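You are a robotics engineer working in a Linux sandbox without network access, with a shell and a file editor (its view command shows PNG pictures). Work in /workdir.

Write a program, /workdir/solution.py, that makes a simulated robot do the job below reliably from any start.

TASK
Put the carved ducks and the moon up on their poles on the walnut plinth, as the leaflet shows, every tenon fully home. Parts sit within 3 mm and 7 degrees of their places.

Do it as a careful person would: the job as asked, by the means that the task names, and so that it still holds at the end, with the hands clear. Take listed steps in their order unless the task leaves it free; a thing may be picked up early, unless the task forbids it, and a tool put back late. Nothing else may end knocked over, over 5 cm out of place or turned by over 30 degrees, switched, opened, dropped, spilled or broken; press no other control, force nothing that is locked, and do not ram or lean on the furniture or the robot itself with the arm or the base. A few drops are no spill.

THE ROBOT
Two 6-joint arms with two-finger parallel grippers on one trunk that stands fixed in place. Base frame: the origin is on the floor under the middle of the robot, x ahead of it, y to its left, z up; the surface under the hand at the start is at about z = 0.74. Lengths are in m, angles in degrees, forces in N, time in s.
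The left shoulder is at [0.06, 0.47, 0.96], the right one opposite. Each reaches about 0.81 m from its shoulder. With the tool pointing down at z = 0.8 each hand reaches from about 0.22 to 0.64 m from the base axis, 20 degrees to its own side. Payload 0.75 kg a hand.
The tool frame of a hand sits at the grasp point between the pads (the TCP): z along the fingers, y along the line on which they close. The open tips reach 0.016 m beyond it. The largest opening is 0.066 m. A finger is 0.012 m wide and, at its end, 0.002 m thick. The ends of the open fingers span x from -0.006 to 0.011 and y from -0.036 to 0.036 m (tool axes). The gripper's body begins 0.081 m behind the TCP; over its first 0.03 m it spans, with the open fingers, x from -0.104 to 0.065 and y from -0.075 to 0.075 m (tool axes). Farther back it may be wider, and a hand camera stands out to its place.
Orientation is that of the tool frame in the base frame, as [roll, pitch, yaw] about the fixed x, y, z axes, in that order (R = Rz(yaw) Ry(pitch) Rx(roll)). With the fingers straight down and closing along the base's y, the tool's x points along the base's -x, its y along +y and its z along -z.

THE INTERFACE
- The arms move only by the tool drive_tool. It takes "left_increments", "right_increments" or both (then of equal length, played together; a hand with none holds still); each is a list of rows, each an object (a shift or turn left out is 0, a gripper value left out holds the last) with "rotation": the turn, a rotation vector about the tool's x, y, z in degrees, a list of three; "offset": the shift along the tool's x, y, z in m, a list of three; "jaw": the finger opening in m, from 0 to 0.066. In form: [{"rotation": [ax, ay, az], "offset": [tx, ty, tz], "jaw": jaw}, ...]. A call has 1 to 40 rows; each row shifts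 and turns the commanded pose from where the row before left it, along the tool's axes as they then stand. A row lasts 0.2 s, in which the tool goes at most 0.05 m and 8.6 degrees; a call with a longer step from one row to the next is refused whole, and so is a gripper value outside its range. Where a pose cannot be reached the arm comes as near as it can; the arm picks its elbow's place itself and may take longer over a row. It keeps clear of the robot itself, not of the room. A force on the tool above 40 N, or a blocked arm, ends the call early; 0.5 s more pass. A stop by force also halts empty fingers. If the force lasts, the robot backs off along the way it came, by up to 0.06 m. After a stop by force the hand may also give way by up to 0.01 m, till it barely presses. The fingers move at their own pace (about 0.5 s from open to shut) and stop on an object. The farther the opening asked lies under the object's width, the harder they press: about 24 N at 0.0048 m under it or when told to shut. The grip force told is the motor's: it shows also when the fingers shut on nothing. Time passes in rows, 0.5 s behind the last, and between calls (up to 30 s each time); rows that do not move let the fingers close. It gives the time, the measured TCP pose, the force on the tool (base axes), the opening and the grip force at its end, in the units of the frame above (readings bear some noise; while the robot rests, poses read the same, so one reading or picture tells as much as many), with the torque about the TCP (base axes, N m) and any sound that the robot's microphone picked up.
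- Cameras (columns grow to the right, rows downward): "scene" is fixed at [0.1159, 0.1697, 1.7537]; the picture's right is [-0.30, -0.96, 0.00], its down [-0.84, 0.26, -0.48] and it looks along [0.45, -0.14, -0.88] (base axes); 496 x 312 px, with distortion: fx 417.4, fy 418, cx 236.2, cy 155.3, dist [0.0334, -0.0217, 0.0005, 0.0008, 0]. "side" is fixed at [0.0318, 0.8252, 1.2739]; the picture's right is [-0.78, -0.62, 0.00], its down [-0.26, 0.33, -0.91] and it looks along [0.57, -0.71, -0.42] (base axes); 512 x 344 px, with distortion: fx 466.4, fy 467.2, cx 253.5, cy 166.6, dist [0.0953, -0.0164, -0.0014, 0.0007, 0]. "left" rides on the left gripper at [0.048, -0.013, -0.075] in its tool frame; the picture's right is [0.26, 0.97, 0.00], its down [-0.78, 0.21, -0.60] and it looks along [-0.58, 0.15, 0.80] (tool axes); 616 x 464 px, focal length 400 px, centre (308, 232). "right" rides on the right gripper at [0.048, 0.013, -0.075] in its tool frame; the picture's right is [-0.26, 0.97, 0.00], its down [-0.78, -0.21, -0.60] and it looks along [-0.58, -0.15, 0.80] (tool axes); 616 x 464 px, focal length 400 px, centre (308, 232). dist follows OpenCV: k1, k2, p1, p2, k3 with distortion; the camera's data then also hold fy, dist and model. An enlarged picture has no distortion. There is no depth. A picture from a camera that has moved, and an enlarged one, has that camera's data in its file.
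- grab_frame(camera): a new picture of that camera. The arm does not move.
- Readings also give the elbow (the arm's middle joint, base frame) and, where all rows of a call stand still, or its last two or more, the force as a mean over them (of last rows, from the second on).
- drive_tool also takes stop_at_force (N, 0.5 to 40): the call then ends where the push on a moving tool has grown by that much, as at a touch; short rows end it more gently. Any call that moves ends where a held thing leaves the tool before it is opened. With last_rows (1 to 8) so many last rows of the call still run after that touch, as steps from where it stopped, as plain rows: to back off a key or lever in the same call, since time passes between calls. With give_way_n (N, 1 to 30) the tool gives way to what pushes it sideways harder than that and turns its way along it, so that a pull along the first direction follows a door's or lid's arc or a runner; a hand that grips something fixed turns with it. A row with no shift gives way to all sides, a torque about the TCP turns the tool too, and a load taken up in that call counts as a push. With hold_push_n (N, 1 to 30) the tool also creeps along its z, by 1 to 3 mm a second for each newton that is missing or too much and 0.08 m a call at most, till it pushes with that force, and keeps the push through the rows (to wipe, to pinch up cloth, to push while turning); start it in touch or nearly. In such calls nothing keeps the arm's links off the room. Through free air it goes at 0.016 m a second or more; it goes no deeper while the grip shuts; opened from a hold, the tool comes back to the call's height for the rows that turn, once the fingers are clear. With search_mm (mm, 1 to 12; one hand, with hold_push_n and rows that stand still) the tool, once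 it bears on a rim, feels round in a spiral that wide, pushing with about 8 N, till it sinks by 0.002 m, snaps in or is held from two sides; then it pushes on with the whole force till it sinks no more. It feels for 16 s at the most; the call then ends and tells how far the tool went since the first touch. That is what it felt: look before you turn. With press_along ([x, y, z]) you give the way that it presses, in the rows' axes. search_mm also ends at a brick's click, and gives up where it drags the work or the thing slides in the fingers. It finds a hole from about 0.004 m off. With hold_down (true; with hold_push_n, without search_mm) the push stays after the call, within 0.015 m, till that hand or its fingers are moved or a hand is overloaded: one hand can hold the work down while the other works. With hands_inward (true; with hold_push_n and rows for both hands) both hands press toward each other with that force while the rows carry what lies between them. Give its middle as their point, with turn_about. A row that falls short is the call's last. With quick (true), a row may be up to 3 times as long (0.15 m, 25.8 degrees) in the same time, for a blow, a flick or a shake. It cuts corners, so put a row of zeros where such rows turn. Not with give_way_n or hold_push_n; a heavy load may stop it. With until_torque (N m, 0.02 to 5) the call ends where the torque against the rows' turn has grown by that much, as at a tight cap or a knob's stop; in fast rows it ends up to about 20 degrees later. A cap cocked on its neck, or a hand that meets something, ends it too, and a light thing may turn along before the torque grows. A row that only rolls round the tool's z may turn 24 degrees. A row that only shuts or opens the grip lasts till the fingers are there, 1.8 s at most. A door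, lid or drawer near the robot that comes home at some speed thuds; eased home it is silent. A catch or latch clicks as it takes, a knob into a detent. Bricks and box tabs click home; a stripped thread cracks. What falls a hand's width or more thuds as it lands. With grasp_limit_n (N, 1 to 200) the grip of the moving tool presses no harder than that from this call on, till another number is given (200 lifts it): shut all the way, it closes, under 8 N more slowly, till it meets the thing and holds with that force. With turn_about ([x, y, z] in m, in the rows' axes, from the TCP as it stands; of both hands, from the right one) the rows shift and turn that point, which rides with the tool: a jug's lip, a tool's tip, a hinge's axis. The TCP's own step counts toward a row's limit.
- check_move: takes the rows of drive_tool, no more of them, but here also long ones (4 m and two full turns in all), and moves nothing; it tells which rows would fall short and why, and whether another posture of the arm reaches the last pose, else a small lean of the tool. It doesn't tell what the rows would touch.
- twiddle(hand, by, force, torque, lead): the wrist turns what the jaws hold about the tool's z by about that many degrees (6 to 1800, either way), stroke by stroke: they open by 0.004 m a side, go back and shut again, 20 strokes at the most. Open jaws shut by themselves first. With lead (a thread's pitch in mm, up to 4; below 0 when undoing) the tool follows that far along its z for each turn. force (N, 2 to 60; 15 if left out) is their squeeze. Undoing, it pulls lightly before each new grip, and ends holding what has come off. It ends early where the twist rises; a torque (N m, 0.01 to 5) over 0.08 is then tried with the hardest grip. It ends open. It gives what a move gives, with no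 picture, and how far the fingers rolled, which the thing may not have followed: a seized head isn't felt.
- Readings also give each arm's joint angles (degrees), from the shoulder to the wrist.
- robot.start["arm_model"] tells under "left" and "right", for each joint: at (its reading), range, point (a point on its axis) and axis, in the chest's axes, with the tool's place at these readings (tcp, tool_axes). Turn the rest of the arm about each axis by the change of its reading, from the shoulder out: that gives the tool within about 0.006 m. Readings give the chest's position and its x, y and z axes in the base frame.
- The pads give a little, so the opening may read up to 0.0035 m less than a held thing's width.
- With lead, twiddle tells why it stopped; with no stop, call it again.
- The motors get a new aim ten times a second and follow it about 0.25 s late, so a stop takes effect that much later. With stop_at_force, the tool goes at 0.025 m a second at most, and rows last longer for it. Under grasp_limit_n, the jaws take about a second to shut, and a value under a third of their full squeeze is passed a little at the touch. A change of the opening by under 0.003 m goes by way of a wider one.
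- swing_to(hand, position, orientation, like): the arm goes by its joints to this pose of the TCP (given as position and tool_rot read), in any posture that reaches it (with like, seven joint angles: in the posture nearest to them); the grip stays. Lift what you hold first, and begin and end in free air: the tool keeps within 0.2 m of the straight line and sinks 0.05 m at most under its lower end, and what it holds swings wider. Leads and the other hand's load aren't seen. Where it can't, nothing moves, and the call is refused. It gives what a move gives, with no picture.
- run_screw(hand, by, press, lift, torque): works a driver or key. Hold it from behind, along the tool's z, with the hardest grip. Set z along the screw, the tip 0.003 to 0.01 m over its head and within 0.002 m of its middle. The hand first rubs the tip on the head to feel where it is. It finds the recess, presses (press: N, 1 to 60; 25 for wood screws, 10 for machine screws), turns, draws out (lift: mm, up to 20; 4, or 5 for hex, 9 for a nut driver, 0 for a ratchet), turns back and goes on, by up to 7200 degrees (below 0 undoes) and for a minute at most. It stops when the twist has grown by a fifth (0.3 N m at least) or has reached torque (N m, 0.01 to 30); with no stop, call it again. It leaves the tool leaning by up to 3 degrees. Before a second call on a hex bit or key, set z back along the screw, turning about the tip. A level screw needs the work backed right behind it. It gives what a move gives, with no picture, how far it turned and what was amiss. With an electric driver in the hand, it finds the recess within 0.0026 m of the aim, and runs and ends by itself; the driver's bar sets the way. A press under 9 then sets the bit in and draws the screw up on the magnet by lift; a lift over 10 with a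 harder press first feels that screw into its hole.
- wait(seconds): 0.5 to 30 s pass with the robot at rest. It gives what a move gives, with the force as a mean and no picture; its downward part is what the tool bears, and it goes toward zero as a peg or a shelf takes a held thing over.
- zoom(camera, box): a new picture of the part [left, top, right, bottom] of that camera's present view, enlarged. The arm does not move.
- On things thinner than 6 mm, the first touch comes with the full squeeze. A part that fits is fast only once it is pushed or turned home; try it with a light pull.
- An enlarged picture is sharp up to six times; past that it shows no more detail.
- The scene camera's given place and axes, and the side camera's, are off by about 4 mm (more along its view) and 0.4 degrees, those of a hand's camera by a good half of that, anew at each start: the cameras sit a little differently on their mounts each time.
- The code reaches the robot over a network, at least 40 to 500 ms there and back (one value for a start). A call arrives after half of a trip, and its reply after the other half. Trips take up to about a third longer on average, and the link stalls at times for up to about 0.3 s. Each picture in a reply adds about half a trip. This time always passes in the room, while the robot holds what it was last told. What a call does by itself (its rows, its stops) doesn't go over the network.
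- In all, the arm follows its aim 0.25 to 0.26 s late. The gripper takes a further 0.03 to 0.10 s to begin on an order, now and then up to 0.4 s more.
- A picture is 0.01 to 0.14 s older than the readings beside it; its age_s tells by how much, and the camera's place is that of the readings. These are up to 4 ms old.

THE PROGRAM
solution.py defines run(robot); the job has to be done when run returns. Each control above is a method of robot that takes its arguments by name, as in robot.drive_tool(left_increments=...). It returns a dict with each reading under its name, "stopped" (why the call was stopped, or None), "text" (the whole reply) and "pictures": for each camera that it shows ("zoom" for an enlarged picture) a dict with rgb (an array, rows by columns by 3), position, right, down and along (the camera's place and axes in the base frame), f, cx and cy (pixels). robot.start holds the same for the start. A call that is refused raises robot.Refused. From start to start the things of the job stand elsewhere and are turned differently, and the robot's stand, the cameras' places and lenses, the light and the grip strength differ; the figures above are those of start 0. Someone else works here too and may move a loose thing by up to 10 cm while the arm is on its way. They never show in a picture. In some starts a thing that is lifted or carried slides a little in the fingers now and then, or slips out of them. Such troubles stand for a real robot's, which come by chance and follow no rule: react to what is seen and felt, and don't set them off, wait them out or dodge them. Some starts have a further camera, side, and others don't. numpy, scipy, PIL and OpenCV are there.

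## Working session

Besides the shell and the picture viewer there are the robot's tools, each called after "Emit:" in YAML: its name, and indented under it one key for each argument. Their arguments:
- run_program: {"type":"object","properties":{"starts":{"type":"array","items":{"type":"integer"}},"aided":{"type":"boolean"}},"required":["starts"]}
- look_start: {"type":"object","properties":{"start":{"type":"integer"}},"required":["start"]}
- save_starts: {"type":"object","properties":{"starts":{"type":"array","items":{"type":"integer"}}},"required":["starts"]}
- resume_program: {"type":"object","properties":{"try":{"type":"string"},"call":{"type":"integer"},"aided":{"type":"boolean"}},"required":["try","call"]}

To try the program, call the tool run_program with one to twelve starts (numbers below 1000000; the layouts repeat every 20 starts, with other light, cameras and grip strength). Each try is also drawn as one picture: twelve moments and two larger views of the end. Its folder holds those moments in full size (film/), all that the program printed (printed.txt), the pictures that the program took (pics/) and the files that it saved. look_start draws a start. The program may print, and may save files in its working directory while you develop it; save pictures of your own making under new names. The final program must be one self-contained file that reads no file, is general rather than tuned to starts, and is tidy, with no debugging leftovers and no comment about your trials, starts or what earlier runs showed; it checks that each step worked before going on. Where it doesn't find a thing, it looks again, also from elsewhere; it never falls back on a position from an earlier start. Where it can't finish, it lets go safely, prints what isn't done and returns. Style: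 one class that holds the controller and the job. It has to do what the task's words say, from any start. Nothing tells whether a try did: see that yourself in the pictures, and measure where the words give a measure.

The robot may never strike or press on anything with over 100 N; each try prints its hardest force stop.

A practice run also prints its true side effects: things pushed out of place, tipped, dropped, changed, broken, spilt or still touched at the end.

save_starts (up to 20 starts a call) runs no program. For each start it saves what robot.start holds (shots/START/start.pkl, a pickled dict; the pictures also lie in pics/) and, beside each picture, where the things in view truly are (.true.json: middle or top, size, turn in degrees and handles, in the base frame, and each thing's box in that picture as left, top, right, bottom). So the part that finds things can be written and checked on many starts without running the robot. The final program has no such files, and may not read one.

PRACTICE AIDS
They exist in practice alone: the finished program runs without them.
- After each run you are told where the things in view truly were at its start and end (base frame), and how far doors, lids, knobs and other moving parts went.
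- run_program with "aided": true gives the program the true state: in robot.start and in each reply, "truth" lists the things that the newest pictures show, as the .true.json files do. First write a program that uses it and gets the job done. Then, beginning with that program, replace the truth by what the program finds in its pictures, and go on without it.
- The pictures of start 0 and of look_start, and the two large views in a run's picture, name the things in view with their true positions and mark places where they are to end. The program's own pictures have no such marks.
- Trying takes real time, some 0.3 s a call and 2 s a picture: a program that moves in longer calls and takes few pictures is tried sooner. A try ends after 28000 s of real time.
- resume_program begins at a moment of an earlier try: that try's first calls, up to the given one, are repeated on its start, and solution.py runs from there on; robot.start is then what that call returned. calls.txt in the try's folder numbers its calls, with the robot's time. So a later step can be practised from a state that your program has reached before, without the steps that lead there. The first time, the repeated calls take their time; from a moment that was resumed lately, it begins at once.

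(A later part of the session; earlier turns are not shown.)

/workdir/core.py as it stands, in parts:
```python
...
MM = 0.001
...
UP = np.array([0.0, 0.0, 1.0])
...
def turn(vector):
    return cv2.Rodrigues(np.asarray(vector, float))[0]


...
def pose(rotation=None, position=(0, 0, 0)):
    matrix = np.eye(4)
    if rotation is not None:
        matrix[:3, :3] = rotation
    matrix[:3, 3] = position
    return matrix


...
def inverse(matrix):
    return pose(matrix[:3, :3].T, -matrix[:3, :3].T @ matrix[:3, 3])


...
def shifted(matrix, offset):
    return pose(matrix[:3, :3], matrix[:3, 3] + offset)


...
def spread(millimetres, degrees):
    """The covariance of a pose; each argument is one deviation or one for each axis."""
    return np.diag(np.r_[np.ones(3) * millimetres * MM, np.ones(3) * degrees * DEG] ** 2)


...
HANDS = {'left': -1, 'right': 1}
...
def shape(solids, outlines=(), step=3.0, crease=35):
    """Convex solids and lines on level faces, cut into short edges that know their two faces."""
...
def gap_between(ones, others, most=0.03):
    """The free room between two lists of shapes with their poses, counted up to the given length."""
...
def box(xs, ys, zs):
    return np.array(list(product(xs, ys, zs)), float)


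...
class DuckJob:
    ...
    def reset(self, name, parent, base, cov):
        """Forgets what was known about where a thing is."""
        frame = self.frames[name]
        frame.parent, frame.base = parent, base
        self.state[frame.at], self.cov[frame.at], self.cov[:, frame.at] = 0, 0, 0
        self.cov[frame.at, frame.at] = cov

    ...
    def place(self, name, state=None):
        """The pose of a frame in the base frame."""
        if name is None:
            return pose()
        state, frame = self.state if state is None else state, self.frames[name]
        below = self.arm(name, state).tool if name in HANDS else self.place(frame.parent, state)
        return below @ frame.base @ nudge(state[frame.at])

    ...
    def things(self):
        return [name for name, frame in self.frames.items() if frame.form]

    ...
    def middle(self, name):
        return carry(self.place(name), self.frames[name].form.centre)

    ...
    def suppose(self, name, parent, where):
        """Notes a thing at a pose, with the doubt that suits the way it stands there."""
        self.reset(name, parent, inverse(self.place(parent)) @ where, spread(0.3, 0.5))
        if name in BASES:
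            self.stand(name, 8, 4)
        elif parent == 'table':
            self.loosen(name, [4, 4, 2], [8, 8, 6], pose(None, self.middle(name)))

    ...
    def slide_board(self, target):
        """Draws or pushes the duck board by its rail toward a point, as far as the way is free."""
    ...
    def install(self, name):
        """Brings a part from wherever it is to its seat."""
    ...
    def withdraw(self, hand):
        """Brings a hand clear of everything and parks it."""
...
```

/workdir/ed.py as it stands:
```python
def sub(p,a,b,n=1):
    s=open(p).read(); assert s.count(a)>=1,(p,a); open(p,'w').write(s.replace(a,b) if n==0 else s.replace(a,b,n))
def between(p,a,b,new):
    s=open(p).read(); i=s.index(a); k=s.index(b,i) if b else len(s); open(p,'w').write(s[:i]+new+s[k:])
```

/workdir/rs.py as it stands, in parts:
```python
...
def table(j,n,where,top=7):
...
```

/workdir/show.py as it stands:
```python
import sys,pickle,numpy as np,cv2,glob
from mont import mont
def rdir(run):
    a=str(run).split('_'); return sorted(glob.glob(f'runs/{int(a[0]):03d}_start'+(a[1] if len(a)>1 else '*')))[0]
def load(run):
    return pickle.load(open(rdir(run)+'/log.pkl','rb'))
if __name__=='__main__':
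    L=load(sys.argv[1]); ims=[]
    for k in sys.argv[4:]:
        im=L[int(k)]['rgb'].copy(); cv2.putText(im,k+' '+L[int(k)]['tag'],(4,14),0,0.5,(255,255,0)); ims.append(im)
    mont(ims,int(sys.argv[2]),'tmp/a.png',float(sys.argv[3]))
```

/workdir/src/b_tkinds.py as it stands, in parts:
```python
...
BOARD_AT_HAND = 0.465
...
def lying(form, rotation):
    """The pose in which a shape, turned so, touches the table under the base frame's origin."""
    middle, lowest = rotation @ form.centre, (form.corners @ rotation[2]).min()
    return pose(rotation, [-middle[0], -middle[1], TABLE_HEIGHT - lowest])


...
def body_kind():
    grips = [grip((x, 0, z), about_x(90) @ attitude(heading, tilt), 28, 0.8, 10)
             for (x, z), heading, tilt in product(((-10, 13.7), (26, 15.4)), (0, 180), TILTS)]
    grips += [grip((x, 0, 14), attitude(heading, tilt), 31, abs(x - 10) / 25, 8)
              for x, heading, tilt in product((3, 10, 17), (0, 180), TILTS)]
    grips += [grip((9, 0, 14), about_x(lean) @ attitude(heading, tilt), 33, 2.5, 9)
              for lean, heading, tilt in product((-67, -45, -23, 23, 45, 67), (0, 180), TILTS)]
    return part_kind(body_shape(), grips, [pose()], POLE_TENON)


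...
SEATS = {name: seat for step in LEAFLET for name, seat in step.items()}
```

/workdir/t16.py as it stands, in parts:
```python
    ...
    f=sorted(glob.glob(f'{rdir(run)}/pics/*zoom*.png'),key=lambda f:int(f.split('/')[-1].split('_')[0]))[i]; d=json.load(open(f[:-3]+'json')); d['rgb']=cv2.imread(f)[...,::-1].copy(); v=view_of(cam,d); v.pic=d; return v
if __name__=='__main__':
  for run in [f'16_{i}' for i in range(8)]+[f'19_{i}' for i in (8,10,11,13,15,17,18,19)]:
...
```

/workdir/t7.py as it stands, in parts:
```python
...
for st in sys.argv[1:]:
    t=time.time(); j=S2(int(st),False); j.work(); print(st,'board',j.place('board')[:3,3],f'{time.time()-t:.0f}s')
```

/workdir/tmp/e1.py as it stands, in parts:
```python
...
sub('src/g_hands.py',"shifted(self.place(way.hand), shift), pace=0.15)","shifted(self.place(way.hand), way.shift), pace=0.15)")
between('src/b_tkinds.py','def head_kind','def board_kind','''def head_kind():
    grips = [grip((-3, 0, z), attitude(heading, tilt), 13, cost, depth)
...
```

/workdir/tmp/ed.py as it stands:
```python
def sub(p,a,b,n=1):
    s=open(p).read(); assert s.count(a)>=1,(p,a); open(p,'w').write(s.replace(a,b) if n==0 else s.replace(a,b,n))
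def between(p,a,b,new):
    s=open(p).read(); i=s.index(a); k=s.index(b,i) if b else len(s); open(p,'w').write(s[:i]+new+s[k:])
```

```bash
cd /workdir && for s in 33 35 38 22 24 29; do echo "== $s"; grep -E "route .* body|in hand" runs/024_start$s/notes.txt | grep -A1 "route walnut body\|route cherry body" | grep -v "^--" | cut -c1-130 | head -14; done
```

```text
== 33
[351] route walnut body 1.8s cost 9.0 right (10, 0, 14) [ 0.    0.26 -0.97] -> left (-10, 0, 13.7)
[371] in hand [ 0.21 -0.09  1.68 -0.12  0.29 -0.21] [0.24 0.28 0.53 0.71 0.56 0.22] 30.4 32.5
[371] route walnut body 0.8s cost 7.3 right None [ 0.02  0.27 -0.96] -> left (-10, 0, 13.7)
[396] in hand [-1.79 -2.1  -0.73 -6.2   1.24  1.74] [0.4  0.62 0.16 0.72 0.25 0.64] 27.0 33.0
[396] route walnut body 2.8s cost 2.5 left None [-0.07 -0.75 -0.65] -> right (26, 0, 15.4)
[420] in hand [-0.37 -0.27  0.57 -0.23 -1.5  -2.68] [0.36 0.49 0.18 0.51 0.19 0.55] 27.400000000000002 33.0
[420] route walnut body 1.5s cost 4.3 right None [-0.05  1.   -0.04] -> left (10, 0, 14)
[446] in hand [-0.04 -0.05 -1.44  0.39  0.04  0.06] [0.35 0.17 0.38 0.31 0.36 0.15] 30.4 32.3
[446] route walnut body 0.0s cost 0.3 left None [-0.5  -0.82 -0.29]
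[499] in hand [ 0.44  0.12  1.41  0.78 -0.18 -0.12] [0.38 0.17 0.34 0.16 0.5  0.52] 14.9 33.3
[664] route cherry body 5.8s cost 8.0 right (17, 0, 14) [ 0.01  0.26 -0.97] -> left (-10, 0, 13.7)
[685] in hand [-1.52  0.27  1.26  0.25 -0.03 -0.66] [0.3  0.21 0.42 0.41 0.24 0.17] 30.5 32.9
[685] route cherry body 1.4s cost 6.3 right None [ 0.    0.25 -0.97] -> left (-10, 0, 13.7)
[712] in hand [-2.46 -0.63 -0.52  0.19  2.84  0.83] [0.27 0.51 0.16 0.46 0.26 0.22] 26.9 33.1
== 35
[426] route walnut body 2.5s cost 8.7 right (10, 0, 14) [-0.    0.26 -0.97] -> left (-10, 0, 13.7)
[449] in hand [-1.63 -0.28  1.3  -0.57  0.55 -0.31] [0.24 0.28 0.54 0.69 0.58 0.22] 30.200000000000003 26.4
[449] route walnut body 1.5s cost 6.9 right None [-0.    0.26 -0.96] -> left (-10, 0, 13.7)
[475] in hand [-2.97  0.09 -0.03 -0.41  0.74 -0.41] [0.35 0.63 0.18 0.87 0.24 0.67] 27.099999999999998 26.5
[475] route walnut body 6.5s cost 2.4 left None [-0.06 -0.75 -0.65] -> right (26, 0, 15.4)
[503] in hand [-0.71 -0.03  0.94 -0.49 -0.38  0.19] [0.38 0.46 0.18 0.49 0.17 0.45] 27.599999999999998 25.9
[503] route walnut body 1.5s cost 4.3 right None [-0.08  0.99 -0.09] -> left (10, 0, 14)
[529] in hand [ 0.14 -0.21  0.23 -0.    0.14  0.26] [0.34 0.17 0.37 0.31 0.36 0.16] 30.200000000000003 25.9
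[529] route walnut body 0.0s cost 0.2 left None [-0.51 -0.81 -0.3 ]
[584] in hand [ 1.78  0.22  0.09  0.67  0.36 -0.61] [0.36 0.18 0.34 0.22 0.61 0.77] 15.100000000000001 25.9
[752] route cherry body 3.0s cost 8.6 right (17, 0, 14) [ 0. -0. -1.] -> left (-10, 0, 13.7)
[771] in hand [-1.16  0.19  0.54 -0.05  0.37 -0.4 ] [0.25 0.21 0.47 0.4  0.26 0.17] 30.200000000000003 25.8
[771] route cherry body 5.1s cost 7.6 right None [ 0. -0. -1.] -> left (-10, 0, 13.7)
[799] in hand [-3.7  -2.18 -0.24 -0.91  0.85  0.59] [0.35 0.52 0.15 0.4  0.22 0.26] 26.9 25.8
== 38
[376] route walnut body 1.5s cost 8.5 right (10, 0, 14) [ 0.    0.26 -0.97] -> left (-10, 0, 13.7)
[400] in hand [-0.5  -0.38 -0.54 -0.74  0.32  0.11] [0.25 0.28 0.54 0.7  0.59 0.22] 30.700000000000003 22.3
[400] route walnut body 2.1s cost 6.9 right None [ 0.01  0.26 -0.97] -> left (-10, 0, 13.7)
[428] in hand [-1.28 -0.27 -0.64 -5.13  2.21  1.26] [0.4  0.62 0.16 0.74 0.26 0.64] 27.0 21.3
[428] route walnut body 2.0s cost 2.4 left None [-0.04 -0.76 -0.65] -> right (26, 0, 15.4)
[454] in hand [ 0.82  1.26 -0.29  1.28 -2.12 -3.  ] [0.69 0.32 0.24 0.61 0.4  0.5 ] 27.7 21.6
[454] route walnut body 1.7s cost 3.9 right None [-0.07  0.98 -0.21] -> left (10, 0, 14)
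[483] in hand [-0.84 -0.07 -0.15 -0.4   0.83 -0.41] [0.33 0.16 0.34 0.29 0.31 0.14] 30.4 21.6
[483] route walnut body 0.0s cost 0.3 left None [-0.2  -0.97 -0.16]
[535] in hand [ 1.19  0.4   0.45  1.17 -0.18 -0.13] [0.35 0.17 0.32 0.15 0.46 0.51] 15.4 21.7
[708] route cherry body 2.9s cost 8.4 right (17, 0, 14) [ 0.    0.26 -0.97] -> left (-10, 0, 13.7)
[729] in hand [ 0.12  0.2  -0.75  0.25  0.43 -0.02] [0.32 0.22 0.43 0.42 0.25 0.18] 30.5 21.7
[729] route cherry body 1.1s cost 6.8 right None [-0.    0.26 -0.97] -> left (-10, 0, 13.7)
[758] in hand [-2.46  1.88 -0.35  0.27  1.62  0.93] [0.28 0.51 0.16 0.47 0.28 0.23] 26.700000000000003 22.1
== 22
[355] route walnut body 1.6s cost 8.7 right (10, 0, 14) [ 0.    0.26 -0.96] -> left (-10, 0, 13.7)
[376] in hand [-0.32 -0.13  3.5  -0.48  0.04 -0.1 ] [0.24 0.27 0.53 0.66 0.56 0.21] 30.3 23.2
[376] route walnut body 1.8s cost 7.2 right None [-0.01  0.25 -0.97] -> left (-10, 0, 13.7)
[403] in hand [-0.35  2.04 -0.57 -4.25  1.19  1.54] [0.4  0.61 0.16 0.74 0.27 0.68] 26.9 23.0
[403] route walnut body 0.0s cost 2.7 left None [-0.07 -0.75 -0.66]
[476] in hand [-0.51  0.15 -0.21  0.71  0.66 -0.21] [0.35 0.17 0.34 0.16 0.45 0.5 ] 14.9 22.6
[645] route cherry body 1.9s cost 8.2 right (17, 0, 14) [ 0.    0.26 -0.97] -> left (-10, 0, 13.7)
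[666] in hand [ 0.04 -0.02  0.33  0.14  0.15  0.23] [0.32 0.21 0.44 0.42 0.25 0.18] 30.4 23.4
[666] route cherry body 2.8s cost 6.5 right None [ 0.01  0.27 -0.96] -> left (-10, 0, 13.7)
[693] in hand [-1.34 -0.52 -1.3  -2.2  -0.39  0.51] [0.28 0.51 0.16 0.46 0.24 0.22] 26.9 23.7
[693] route cherry body 0.0s cost 2.9 left None [-0.2  -0.73 -0.65]
[744] in hand [-0.58 -0.78  0.24 -0.93  1.8   0.32] [0.37 0.31 0.53 0.43 0.31 0.28] 12.8 23.3
== 24
[350] route walnut body 1.6s cost 9.6 right (17, 0, 14) [-0.01  0.26 -0.97] -> left (-10, 0, 13.7)
[369] in hand [-1.2  -0.02  0.41 -0.14  0.68 -0.39] [0.26 0.29 0.56 0.74 0.59 0.26] 30.200000000000003 32.8
[369] route walnut body 0.9s cost 7.1 right None [ 0.    0.26 -0.97] -> left (-10, 0, 13.7)
[393] in hand [ 0.18 -1.77 -0.1  -1.8  -0.62  0.87] [0.41 0.64 0.17 0.76 0.24 0.64] 26.9 32.7
[393] route walnut body 0.0s cost 2.3 left None [-0.07 -0.76 -0.64]
[488] in hand [ 0.47  0.33 -0.34  1.01 -0.22 -0.06] [0.35 0.17 0.32 0.16 0.5  0.53] 14.9 33.6
[652] route cherry body 4.4s cost 8.1 right (17, 0, 14) [-0.    0.26 -0.97] -> left (-10, 0, 13.7)
[672] in hand [-1.34  0.25  0.38  0.32  0.33 -0.44] [0.32 0.22 0.42 0.44 0.26 0.18] 30.099999999999998 32.6
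[672] route cherry body 1.6s cost 6.4 right None [-0.01  0.25 -0.97] -> left (-10, 0, 13.7)
[700] in hand [-1.54  0.31 -0.44  0.31  2.61  0.53] [0.28 0.52 0.16 0.47 0.27 0.22] 26.8 32.7
[700] route cherry body 0.0s cost 3.2 left None [-0.19 -0.72 -0.66]
[753] in hand [ 1.13 -0.23  0.63 -0.23 -0.88 -0.12] [0.36 0.26 0.59 0.36 0.32 0.36] 13.299999999999999 32.6
== 29
[544] route walnut body 2.6s cost 11.4 right (17, 0, 14) [-0.04  0.5  -0.86] -> left (-10, 0, 13.7)
[565] in hand [ 0.62  0.12  0.29 -0.02  0.12 -0.81] [0.26 0.29 0.58 0.73 0.55 0.24] 30.8 33.1
[565] route walnut body 0.6s cost 7.9 right None [-0.04  0.5  -0.87] -> left (-10, 0, 13.7)
[592] in hand [-0.3  -1.55 -0.2  -1.04  0.09 -0.2 ] [0.63 0.38 0.23 0.51 0.48 0.36] 26.8 33.3
[592] route walnut body 0.1s cost 3.7 left None [-0.62 -0.65 -0.43]
[646] in hand [ 1.39  0.08  0.56  0.26  0.32 -0.21] [0.35 0.17 0.32 0.16 0.49 0.6 ] 14.9 33.0
[815] route cherry body 1.8s cost 8.5 right (10, 0, 14) [-0.01  0.26 -0.97] -> left (-10, 0, 13.7)
[837] in hand [ 0.41 -0.17  2.17 -0.41  0.21 -0.03] [0.24 0.23 0.52 0.59 0.56 0.23] 30.8 32.8
[837] route cherry body 2.3s cost 7.3 right None [-0.01  0.26 -0.97] -> left (-10, 0, 13.7)
[864] in hand [-1.17 -0.36 -0.67 -4.46  1.92  0.45] [0.4  0.64 0.16 0.73 0.26 0.69] 26.9 33.2
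[864] route cherry body 33.5s cost 4.5 left None [-0.05 -0.76 -0.65] -> right (10, 0, 14)
[889] in hand [-1.17  0.08  1.38  0.1   0.03 -0.4 ] [0.29 0.2  0.41 0.36 0.21 0.18] 30.3 33.1
[889] route cherry body 1.6s cost 7.2 right None [-0.35  0.74 -0.57] -> left (-10, 0, 13.7)
[914] in hand [-1.44 -1.34 -0.36 -0.08  0.01  0.4 ] [0.55 0.33 0.21 0.45 0.36 0.27] 26.8 32.9
```

```bash
cd /workdir && python3 - <<'E'
from ed import *
sub('src/b_tkinds.py','((-10, 13.7), (26, 15.4))','((-11.5, 13.7), (26, 15.4))')
E
./mk.sh; cat > t28.py <<'E'
"sandbox: recovery from random drops.  t28.py SEED COUNT [pattern]"
from sand import *
import sys,copy,traceback
seed,count=int(sys.argv[1]),int(sys.argv[2]); pat=sys.argv[3] if len(sys.argv)>3 else ''
class S2(Sand):
    def route(s,n):
        t=time.time(); r=super().route(n); s.log.append(f"{r.start.hand[0]}{'' if r.start.hold.point is None else tuple(np.round(r.start.hold.point).astype(int).tolist())}{'>' if r.taker else ''}{r.cost:.0f}/{time.time()-t:.0f}s"); return r
    def lay_aside(s,n): s.log.append('ASIDE'); super().lay_aside(n)
def scene(k):
    rng=np.random.default_rng(k); j=S2(int(rng.integers(20))); j.log=[]
    names=[n for n in SEATS if pat in n]; kinds=sorted({n.split()[-1] for n in names}); kind=rng.choice(kinds); n=str(rng.choice([m for m in names if m.endswith(kind)]))
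    if list(SEATS).index(n)>=3: j.slide_board(np.r_[BOARD_AT_HAND, j.place('board')[1:3, 3]])
    for m,(sup,seat) in SEATS.items():
        if m==n: break
        j.reset(m,sup,seat,spread(0,0))
    for h in HANDS: j.withdraw(h)
    K=j.kinds[n]; a=j.middle(n); b=(j.place(SEATS[n][0])@SEATS[n][1])[:3,3]; mid=np.array([.33,0 if a[1]<0 else .3,0])
    others=[(j.frames[m].form,j.place(m)) for m in j.things() if m!=n]
    while True:
        u=rng.random(); p=(a+(mid-a)*rng.random() if u<.5 else mid+(b-mid)*rng.random()) if u<.8 else b
        p=np.r_[p[:2]+rng.normal(0,.035,2),0]
        W=shifted(lying(K.form,turn(UP*rng.uniform(0,7))@K.rests[rng.integers(len(K.rests))]@K.twins[rng.integers(len(K.twins))][:3,:3]),p)
        for z,on in ((0,'table'),(9,'mat'),(37,'plinth')):
            V=shifted(W,UP*z*MM)
            if gap_between([(K.form,V)],others+j.fences)>-.3*MM: break
        else: continue
        if z and gap_between([(shape([box((-4,4),(-4,4),(0,1))]),pose(None,np.r_[p[:2],.74+z*MM]))],others)>MM: continue
        if p[0]>.24: break
    j.suppose(n,'table',V); return j,n,on,p
if __name__=='__main__':
  for k in range(seed,seed+count):
    j,n,on,p=scene(k); t=time.time(); res='ok'; j.log=[]
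    try: j.install(n)
    except Setback as e: res='FAIL '+str(e)
    print(k,n,on,p[:2],(j.log and ' '.join(j.log)),res,f'{time.time()-t:.0f}s',flush=True)
E
export OMP_NUM_THREADS=1 OPENBLAS_NUM_THREADS=1; (timeout 560 python3 t28.py 0 40 > tmp/d0.txt 2>&1 &) ; timeout 560 python3 t28.py 100 40 > tmp/d1.txt 2>&1; sleep 2; cat tmp/d0.txt tmp/d1.txt | cut -c1-170
```

```text
0 moon table [0.42 0.18] l(0, 0, 23)6/2s l1/0s ok 4s
1 moon plinth [0.58 0.08] [] FAIL no grip was found for the moon 1s
2 pale head plinth [0.5 0.1] l(0, 0, -8)>7/9s l>5/1s r1/0s ok 12s
3 pale body table [0.39 0.02] l(26, 0, 15)>9/3s l>6/1s r2/0s ok 7s
4 shortest pole plinth [0.53 0.15] l(0, 0, 31)7/5s l1/0s ok 6s
5 middle pole table [0.34 0.26] l(0, 0, 28)6/5s l1/0s ok 6s
6 moon table [0.49 0.3 ] l(0, 0, 23)6/1s l1/0s ok 2s
7 moon table [0.36 0.29] l(0, 0, 23)6/1s l1/0s ok 2s
8 pale head table [ 0.26 -0.05] r(-3, 0, 22)7/4s r1/0s ok 5s
9 shortest pole plinth [0.52 0.21] [] FAIL no grip was found for the shortest pole 8s
10 longest pole plinth [0.58 0.12] l(0, 0, 26)2/3s l1/0s ok 5s
11 cherry body table [ 0.32 -0.01] r(9, 0, 14)>11/5s r>8/2s l2/0s ok 9s
12 black head table [0.32 0.  ] r(-3, 0, 21)>14/4s r>9/2s l3/0s ok 9s
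13 shortest pole plinth [0.53 0.25] l(0, 0, 31)6/3s l1/0s ok 5s
14 short pole plinth [0.46 0.14] l(0, 0, 10)2/3s l1/0s ok 5s
15 moon plinth [0.51 0.1 ] l(0, 0, 23)7/1s l1/0s ok 3s
16 moon table [0.34 0.27] l(0, 0, 23)6/1s l1/0s ok 5s
17 middle pole table [0.35 0.2 ] l(0, 0, 28)6/8s l1/0s ok 9s
18 pale head plinth [0.49 0.02] [] FAIL no grip was found for the pale head 4s
19 cherry head table [0.4  0.03] r(-3, 0, 21)>14/5s r>8/2s l3/0s ok 9s
20 cherry head table [ 0.27 -0.11] r(-3, 0, 22)>10/7s r>10/5s l>4/11s r>6/2s l1/0s ok 28s
21 longest pole table [0.35 0.26] l(0, 0, 44)7/7s l2/0s ok 8s
22 walnut head plinth [0.56 0.2 ] [] FAIL no grip was found for the walnut head 4s
23 moon table [0.28 0.29] l(0, 0, 23)7/1s l1/0s ok 2s
24 black head table [0.41 0.04] l(-3, 0, 22)>4/3s l>4/1s r>5/1s l1/0s ok 7s
25 cherry body table [0.42 0.02] r(-12, 0, 14)>10/4s r>7/1s l2/0s ok 7s
26 walnut head table [0.38 0.03] l(-3, 0, 22)>4/3s l>4/1s r>5/1s l1/0s ok 8s
27 moon table [0.34 0.3 ] l(0, 0, 23)6/1s l1/0s ok 2s
28 longest pole table [0.35 0.33] l(0, 0, 44)12/7s l5/0s ok 8s
29 black body table [0.38 0.  ] l(9, 0, 14)>10/5s l>7/2s r2/0s ok 9s
30 cherry body table [0.39 0.04] r(9, 0, 14)>11/5s r>8/1s l3/0s ok 8s
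31 long pole table [0.43 0.43] l(0, 0, 36)6/5s l1/0s ok 6s
32 cherry body mat [ 0.45 -0.06] r(10, 0, 14)>8/5s r>7/1s l2/0s ok 8s
33 cherry head plinth [0.53 0.13] [] FAIL no grip was found for the cherry head 2s
34 pale body plinth [ 0.59 -0.01] [] FAIL no grip was found for the pale body 1s
35 black head plinth [0.53 0.12] [] FAIL no grip was found for the black head 5s
36 walnut body plinth [0.54 0.22] l(26, 0, 15)6/4s l2/0s ok 7s
37 moon table [0.37 0.32] l(0, 0, 23)6/1s l1/0s ok 3s
100 middle pole table [0.43 0.15] l(0, 0, 28)>8/5s l>6/1s r1/0s ok 8s
101 short pole table [0.43 0.17] l(0, 0, 21)5/6s l1/0s ok 11s
102 black body table [ 0.32 -0.04] r(3, 0, 14)>8/5s r>7/2s l2/0s ok 10s
103 pale head plinth [0.53 0.1 ] [] FAIL no grip was found for the pale head 3s
104 longest pole plinth [0.56 0.15] l(0, 0, 72)6/4s l1/0s ok 6s
105 moon table [0.64 0.13] [] FAIL no grip was found for the moon 0s
106 long pole table [0.43 0.27] l(0, 0, 36)6/5s l1/0s ok 6s
107 moon plinth [0.54 0.27] l(0, 0, 23)9/1s l2/0s ok 3s
108 shortest pole table [0.39 0.35] l(0, 0, 14)5/4s l1/0s ok 6s
109 moon plinth [0.56 0.08] [] FAIL no grip was found for the moon 2s
110 short pole table [0.37 0.18] l(0, 0, 21)>9/8s l>6/3s r2/0s ok 14s
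111 black body plinth [0.47 0.02] r(9, 0, 14)>12/6s r>9/2s l3/0s ok 12s
112 cherry body table [0.3  0.08] r(9, 0, 14)>12/3s r>7/1s l2/0s ok 7s
113 cherry body table [0.43 0.04] r(9, 0, 14)>11/6s r>7/2s l2/0s ok 11s
114 moon plinth [0.51 0.13] l(0, 0, 23)7/1s l1/0s ok 2s
115 moon plinth [0.5  0.21] l(0, 0, 23)6/3s l1/0s ok 6s
116 black body plinth [0.53 0.09] [] FAIL no grip was found for the black body 2s
117 longest pole table [0.42 0.38] l(0, 0, 44)5/9s l1/0s ok 11s
118 short pole table [0.3 0.3] l(0, 0, 49)6/7s l2/0s ok 9s
119 long pole plinth [0.58 0.25] l(0, 0, 36)6/5s l1/0s ok 6s
120 longest pole plinth [0.59 0.11] l(0, 0, 44)6/5s l1/0s ok 7s
121 moon table [0.34 0.36] l(0, 0, 23)6/2s l1/0s ok 3s
122 middle pole plinth [0.58 0.02] l(0, 0, 66)7/3s l1/0s ok 5s
123 moon table [0.37 0.31] l(0, 0, 23)6/1s l1/0s ok 2s
124 shortest pole table [0.49 0.24] [] FAIL no grip was found for the shortest pole 6s
125 middle pole table [0.43 0.34] l(0, 0, 66)7/6s l2/0s ok 7s
126 pale body table [0.41 0.01] l(26, 0, 15)7/2s l3/0s ok 3s
127 black body table [0.27 0.05] l(9, 0, 14)>10/7s l>7/2s r2/0s ok 11s
128 moon table [0.36 0.26] l(0, 0, 23)6/1s l1/0s ok 2s
129 pale head plinth [0.55 0.05] [] FAIL no grip was found for the pale head 3s
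130 cherry head table [0.29 0.04] r(-3, 0, 21)>16/3s r>8/1s l3/0s ok 6s
131 moon table [0.44 0.27] l(0, 0, 23)6/1s l1/0s ok 2s
132 pale body plinth [0.53 0.03] r(17, 0, 14)>8/2s r>7/1s l2/0s ok 5s
133 middle pole table [0.46 0.38] l(0, 0, 48)>9/5s l>6/1s r1/0s ok 8s
134 long pole plinth [0.5  0.22] l(0, 0, 36)6/4s l1/0s ok 5s
135 moon table [0.31 0.4 ] l(0, 0, 23)7/1s l1/0s ok 2s
136 black body table [0.31 0.02] l(9, 0, 14)>10/5s l>7/2s r2/0s ok 10s
137 longest pole table [0.42 0.3 ] l(0, 0, 72)6/8s l1/0s ok 10s
138 moon table [0.44 0.16] l(0, 0, 23)6/2s l1/0s ok 4s
139 black head table [0.36 0.02] r(-3, 0, 22)7/3s r1/0s ok 6s
```

```bash
cd /workdir && cat > t29.py <<'E'
from t28 import *
import rs
for k in sys.argv[3:]:
    import t28; t28.pat=''
    j,n,on,p=scene(int(k)); print(k,on,(inverse(j.place('plinth'))@j.place(n))[:3,3]*1000,'z axis',j.place(n)[:3,2]); rs.table(j,n,j.place(n),3)
E
timeout 550 python3 t29.py 0 0 1 9 18 22 33 34 35 103 109 116 124 129 2>&1 | cut -c1-170
```

```text
1 plinth [60.28 35.95 45.8 ] z axis [0.82 0.57 0.  ]
moon [35, 35]
   left [ 0.   0.  23.2] [ 0.84 -0.22 -0.5 ] fing/longest pole/at:-6 wrist/table/at:-1 fing/plinth/at:2
   left [ 0.   0.  23.2] [ 0.68 -0.18 -0.71] fing/longest pole/up:-8 knu/longest pole/at:-7 knu/pale body/up:-4
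   left [ 0.   0.  23.2] [ 0.85  0.15 -0.5 ] knu/middle pole/up:-8 fing/middle pole/up:-7 knu/pale body/up:-3
9 plinth [-99.7  -25.68  45.  ] z axis [-0.26 -0.97 -0.  ]
shortest pole [260, 260]
   left [ 0.   0.  13.5] [ 0.  0. -1.] wrist/walnut body/back:-13 knu/walnut body/back:1 fing/plinth/at:4
   left [ 0.   0.  22.5] [ 0.  0. -1.] wrist/walnut body/up:-9 fing/plinth/at:4 knu/walnut body/back:7
   left [ 0.   0.  22.5] [ 0.  0. -1.] wrist/walnut body/up:-9 fing/plinth/at:4 knu/walnut body/back:5
18 plinth [106.85 -20.32  43.69] z axis [-0.99  0.15  0.03]
pale head [229, 91]
   left [-3  0 18] [ 0.44 -0.25 -0.86] fing/black body/up:-6 knu/black body/up:-5 fing/plinth/at:-4
   left [-3  0 18] [ 0.44 -0.25 -0.86] wrist/black body/at:-8 fing/plinth/at:-4 fing/black body/up:-4
   right [-3  0 18] [ 0.31  0.48 -0.82] fing/black body/up:-9 wrist/pale body/at:-8 fing/plinth/at:-7
22 plinth [-74.3   43.84  43.69] z axis [-0.96  0.28  0.03]
walnut head [190, 84]
   left [-3  0 22] [ 0.26 -0.84 -0.48] fing/plinth/at:-7 fing/long pole/up:-4 knu/cherry body/at:-4
   left [-3  0 22] [ 0.26 -0.84 -0.48] fing/plinth/at:-7 fing/long pole/at:-5 knu/cherry body/at:-5
   left [-3  0 24] [ 0.26 -0.84 -0.48] fing/plinth/at:-9 knu/cherry body/at:-5 knu/plinth/at:-5
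33 plinth [ 24.09 -16.    43.69] z axis [0.43 0.9  0.03]
cherry head [132, 68]
   left [-3  0 22] [ 0.5  -0.21 -0.84] fing/plinth/at:-3 wrist/cherry body/at:-2 knu/black body/at:4
   left [-3  0 22] [ 0.5  -0.21 -0.84] fing/plinth/at:-3 wrist/black body/at:2 knu/black body/at:4
   left [-3  0 18] [ 0.5  -0.21 -0.84] fing/plinth/at:-7 wrist/cherry body/at:-6 knu/black body/at:-0
34 plinth [144.35  41.63  37.  ] z axis [0. 0. 1.]
pale body [40, 32]
   right [ 9  0 14] [ 0.44  0.66 -0.61] knu/walnut body/at:-2 wrist/walnut body/at:0 fing/middle pole/at:0
   right [17  0 14] [ 0.86  0.08 -0.5 ] fing/middle pole/up:-6 wrist/table/at:3 knu/middle pole/up:3
   right [10  0 14] [ 0.86  0.08 -0.5 ] fing/middle pole/up:-7 wrist/plinth/at:5 fing/plinth/at:6
35 plinth [ 17.83 -15.29  43.69] z axis [0.17 0.98 0.03]
black head [176, 118]
   left [-3  0 22] [ 0.83 -0.13 -0.54] fing/plinth/at:-6 wrist/cherry head/at:3 knu/cherry head/up:4
   left [-3  0 22] [ 0.83 -0.13 -0.54] fing/plinth/at:-6 wrist/cherry head/at:2 knu/cherry body/at:2
   left [-3  0 22] [ 0.85  0.13 -0.51] fing/plinth/at:-7 knu/black body/up:6
103 plinth [34.63 23.54 43.69] z axis [-1.   -0.02  0.03]
pale head [160, 58]
   right [-3  0 24] [ 0.22  0.82 -0.53] wrist/pale body/up:-20 wrist/black body/up:-15 fing/black body/up:-13
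   left [-3  0 18] [ 0.24 -0.52 -0.82] wrist/cherry body/at:-13 knu/cherry body/back:-11 wrist/moon/up:-8
   left [ 0  0 -8] [ 0.23 -0.17 -0.96] knu/longest pole/up:-12 wrist/pale body/at:-10 wrist/moon/up:-8
109 plinth [55.61 58.27 45.8 ] z axis [-0.87  0.49  0.  ]
moon [64, 64]
   left [ 0.   0.  23.2] [ 0.81  0.3  -0.5 ] knu/middle pole/up:-2 wrist/table/at:-1 knu/pale body/up:-1
   left [ 0.   0.  23.2] [ 0.86 -0.07 -0.5 ] fing/longest pole/up:-4 wrist/table/at:-1 fing/plinth/at:2
   left [ 0.   0.  23.2] [ 0.86 -0.07 -0.5 ] fing/longest pole/at:-5 wrist/plinth/at:-1 fing/plinth/at:2
116 plinth [ 32.85 -17.77  37.  ] z axis [0. 0. 1.]
black body [64, 62]
   left [ 9  0 14] [ 0.3  -0.25 -0.92] fing/plinth/at:-2 wrist/moon/up:-1
   right [ 9  0 14] [ 0.39  0.8  -0.46] fing/plinth/at:-3 knu/plinth/at:-3 fing/short pole/at:-3
   right [ 3  0 14] [ 0.44  0.55 -0.71] wrist/short pole/at:-5 fing/short pole/back:-5 knu/short pole/at:-2
124 table [-115.43  -66.18    9.55] z axis [-0.48 -0.88  0.  ]
shortest pole [288, 288]
   left [ 0.   0.  31.5] [ 0.72 -0.1  -0.68] fing/table/at:-5 fing/plinth/at:4 wrist/table/at:6
   left [ 0.   0.  13.5] [ 0.48 -0.55 -0.68] fing/table/at:-5 fing/plinth/at:1 wrist/table/at:6
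   left [ 0.   0.  22.5] [ 0.48 -0.55 -0.68] fing/table/at:-5 fing/plinth/at:1 wrist/table/at:6
129 plinth [77.81  4.64 43.69] z axis [0.79 0.61 0.03]
pale head [110, 94]
   right [-3  0 18] [ 0.76  0.45 -0.46] knu/black body/up:-14 wrist/black body/up:-13 fing/black body/up:-12
   right [-3  0 22] [ 0.76  0.45 -0.46] fing/black body/up:-14 knu/black body/up:-14 wrist/black body/up:-13
   right [-3  0 18] [ 0.8   0.55 -0.22] knu/plinth/at:-11 fing/short pole/at:-7 fing/plinth/at:-6
```

```bash
cd /workdir && cat runs/024_start37/printed.txt | cut -c1-220 | head -30; grep -n "STOP" -B12 runs/024_start37/notes.txt | cut -c1-160 | head -40; ls runs/024_start37
```

```text
[849] STOP stopped in row 19 (left hand): the held thing left the tool; the commanded pose is now the measured one
[849] t=1338 FAIL install cherry head Setback('the cherry head slipped out of the fingers') drive:876<follow:889<travel:1069<approach:1434<mount:1569<install:1609
Setback: the cherry head slipped out of the fingers.
[888] t=1367 FAIL install cherry head Setback('no grip was found for the cherry head') first_grips:1194<route:1201<install:1602
Setback: no grip was found for the cherry head.
[919] t=1389 FAIL install cherry head Setback('no grip was found for the cherry head') first_grips:1194<route:1201<install:1602
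Setback: no grip was found for the cherry head.
[950] t=1412 FAIL install cherry head Setback('no grip was found for the cherry head') first_grips:1194<route:1201<install:1602
Setback: no grip was found for the cherry head.
[982] t=1436 FAIL install cherry head Setback('no grip was found for the cherry head') first_grips:1194<route:1201<install:1602
Setback: no grip was found for the cherry head.
[1013] t=1458 FAIL install cherry head Setback('no grip was found for the cherry head') first_grips:1194<route:1201<install:1602
Setback: no grip was found for the cherry head.
[1043] t=1481 FAIL install cherry head Setback('no grip was found for the cherry head') first_grips:1194<route:1201<install:1602
Setback: no grip was found for the cherry head.
Stopping: all tries with the cherry head failed.
Not done: cherry head, walnut head, black head.
survey:42 middleP:83 longestP:89 longP:79 paleB:167 moon:80 walnutB:191 shortP:90 shortestP:89 blackB:128 cherryB:129 paleH:84 cherryH:86 cherryH:29 cherryH:0 cherryH:22 cherryH:0 cherryH:23 cherryH:0 cherryH:24 cherryH:
595-[825] grasp cherry head left
596-[830] pic 225 left f400 1.2s board:83 cherryH:80
597-[830] pic 226 right f400 1.7s rack:87 cherryH:78
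598-[835] pic 227 left f400 2.0s board:81 cherryH:83
599-[835] pic 228 right f400 0.6s rack:87 cherryH:78
600-[840] shut [0.88 0.46 0.89 0.06 0.23 0.14] [ 1.7 -1.5 -0.1] [ 0.08 -0.07  0.06] 13.4 31.9
601-[847] pic 229 left f400 0.8s board:84 cherryH:80
602-[847] pic 230 right f400 0.6s rack:85 cherryH:84
603-[848] in hand [-1.5  -0.98 -1.25 -2.5   2.38  0.05] [0.2  0.47 0.2  0.46 0.21 0.49] 13.4 31.9
604-[848] route cherry head 0.0s cost 1.1 left None [-0.1  -0.63 -0.77]
605-[848] mount cherry head
606-[848] checkpoint m_cherry_head
607:[849] STOP stopped in row 19 (left hand): the held thing left the tool; the commanded pose is now the measured one
calls.txt
ck
data.pkl
film
film.png
notes.txt
ov
pics
printed.txt
replies.txt
snap
solution.py
```

```bash
cd /workdir && for s in 33 35 38 22 24 29; do tail -1 runs/024_start$s/printed.txt | grep -o "real.*"; grep -c zoom runs/024_start$s/calls.txt; wc -l < runs/024_start$s/calls.txt; tail -1 runs/024_start$s/calls.txt | cut -c1-100; done; nproc
```

```text
real 4199 cpu 567 MB 263
392
1447
1447 2556.4 s drive_tool
real 3699 cpu 493 MB 264
328
1239
1239 2228.2 s drive_tool
real 3621 cpu 469 MB 268
312
1175
1175 2272.9 s drive_tool
real 2846 cpu 408 MB 259
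286
1050
1050 1650.0 s drive_tool
real 3113 cpu 467 MB 268
304
1102
1102 1836.7 s drive_tool
real 3951 cpu 614 MB 261
383
1378
1378 2435.7 s drive_tool
2
```

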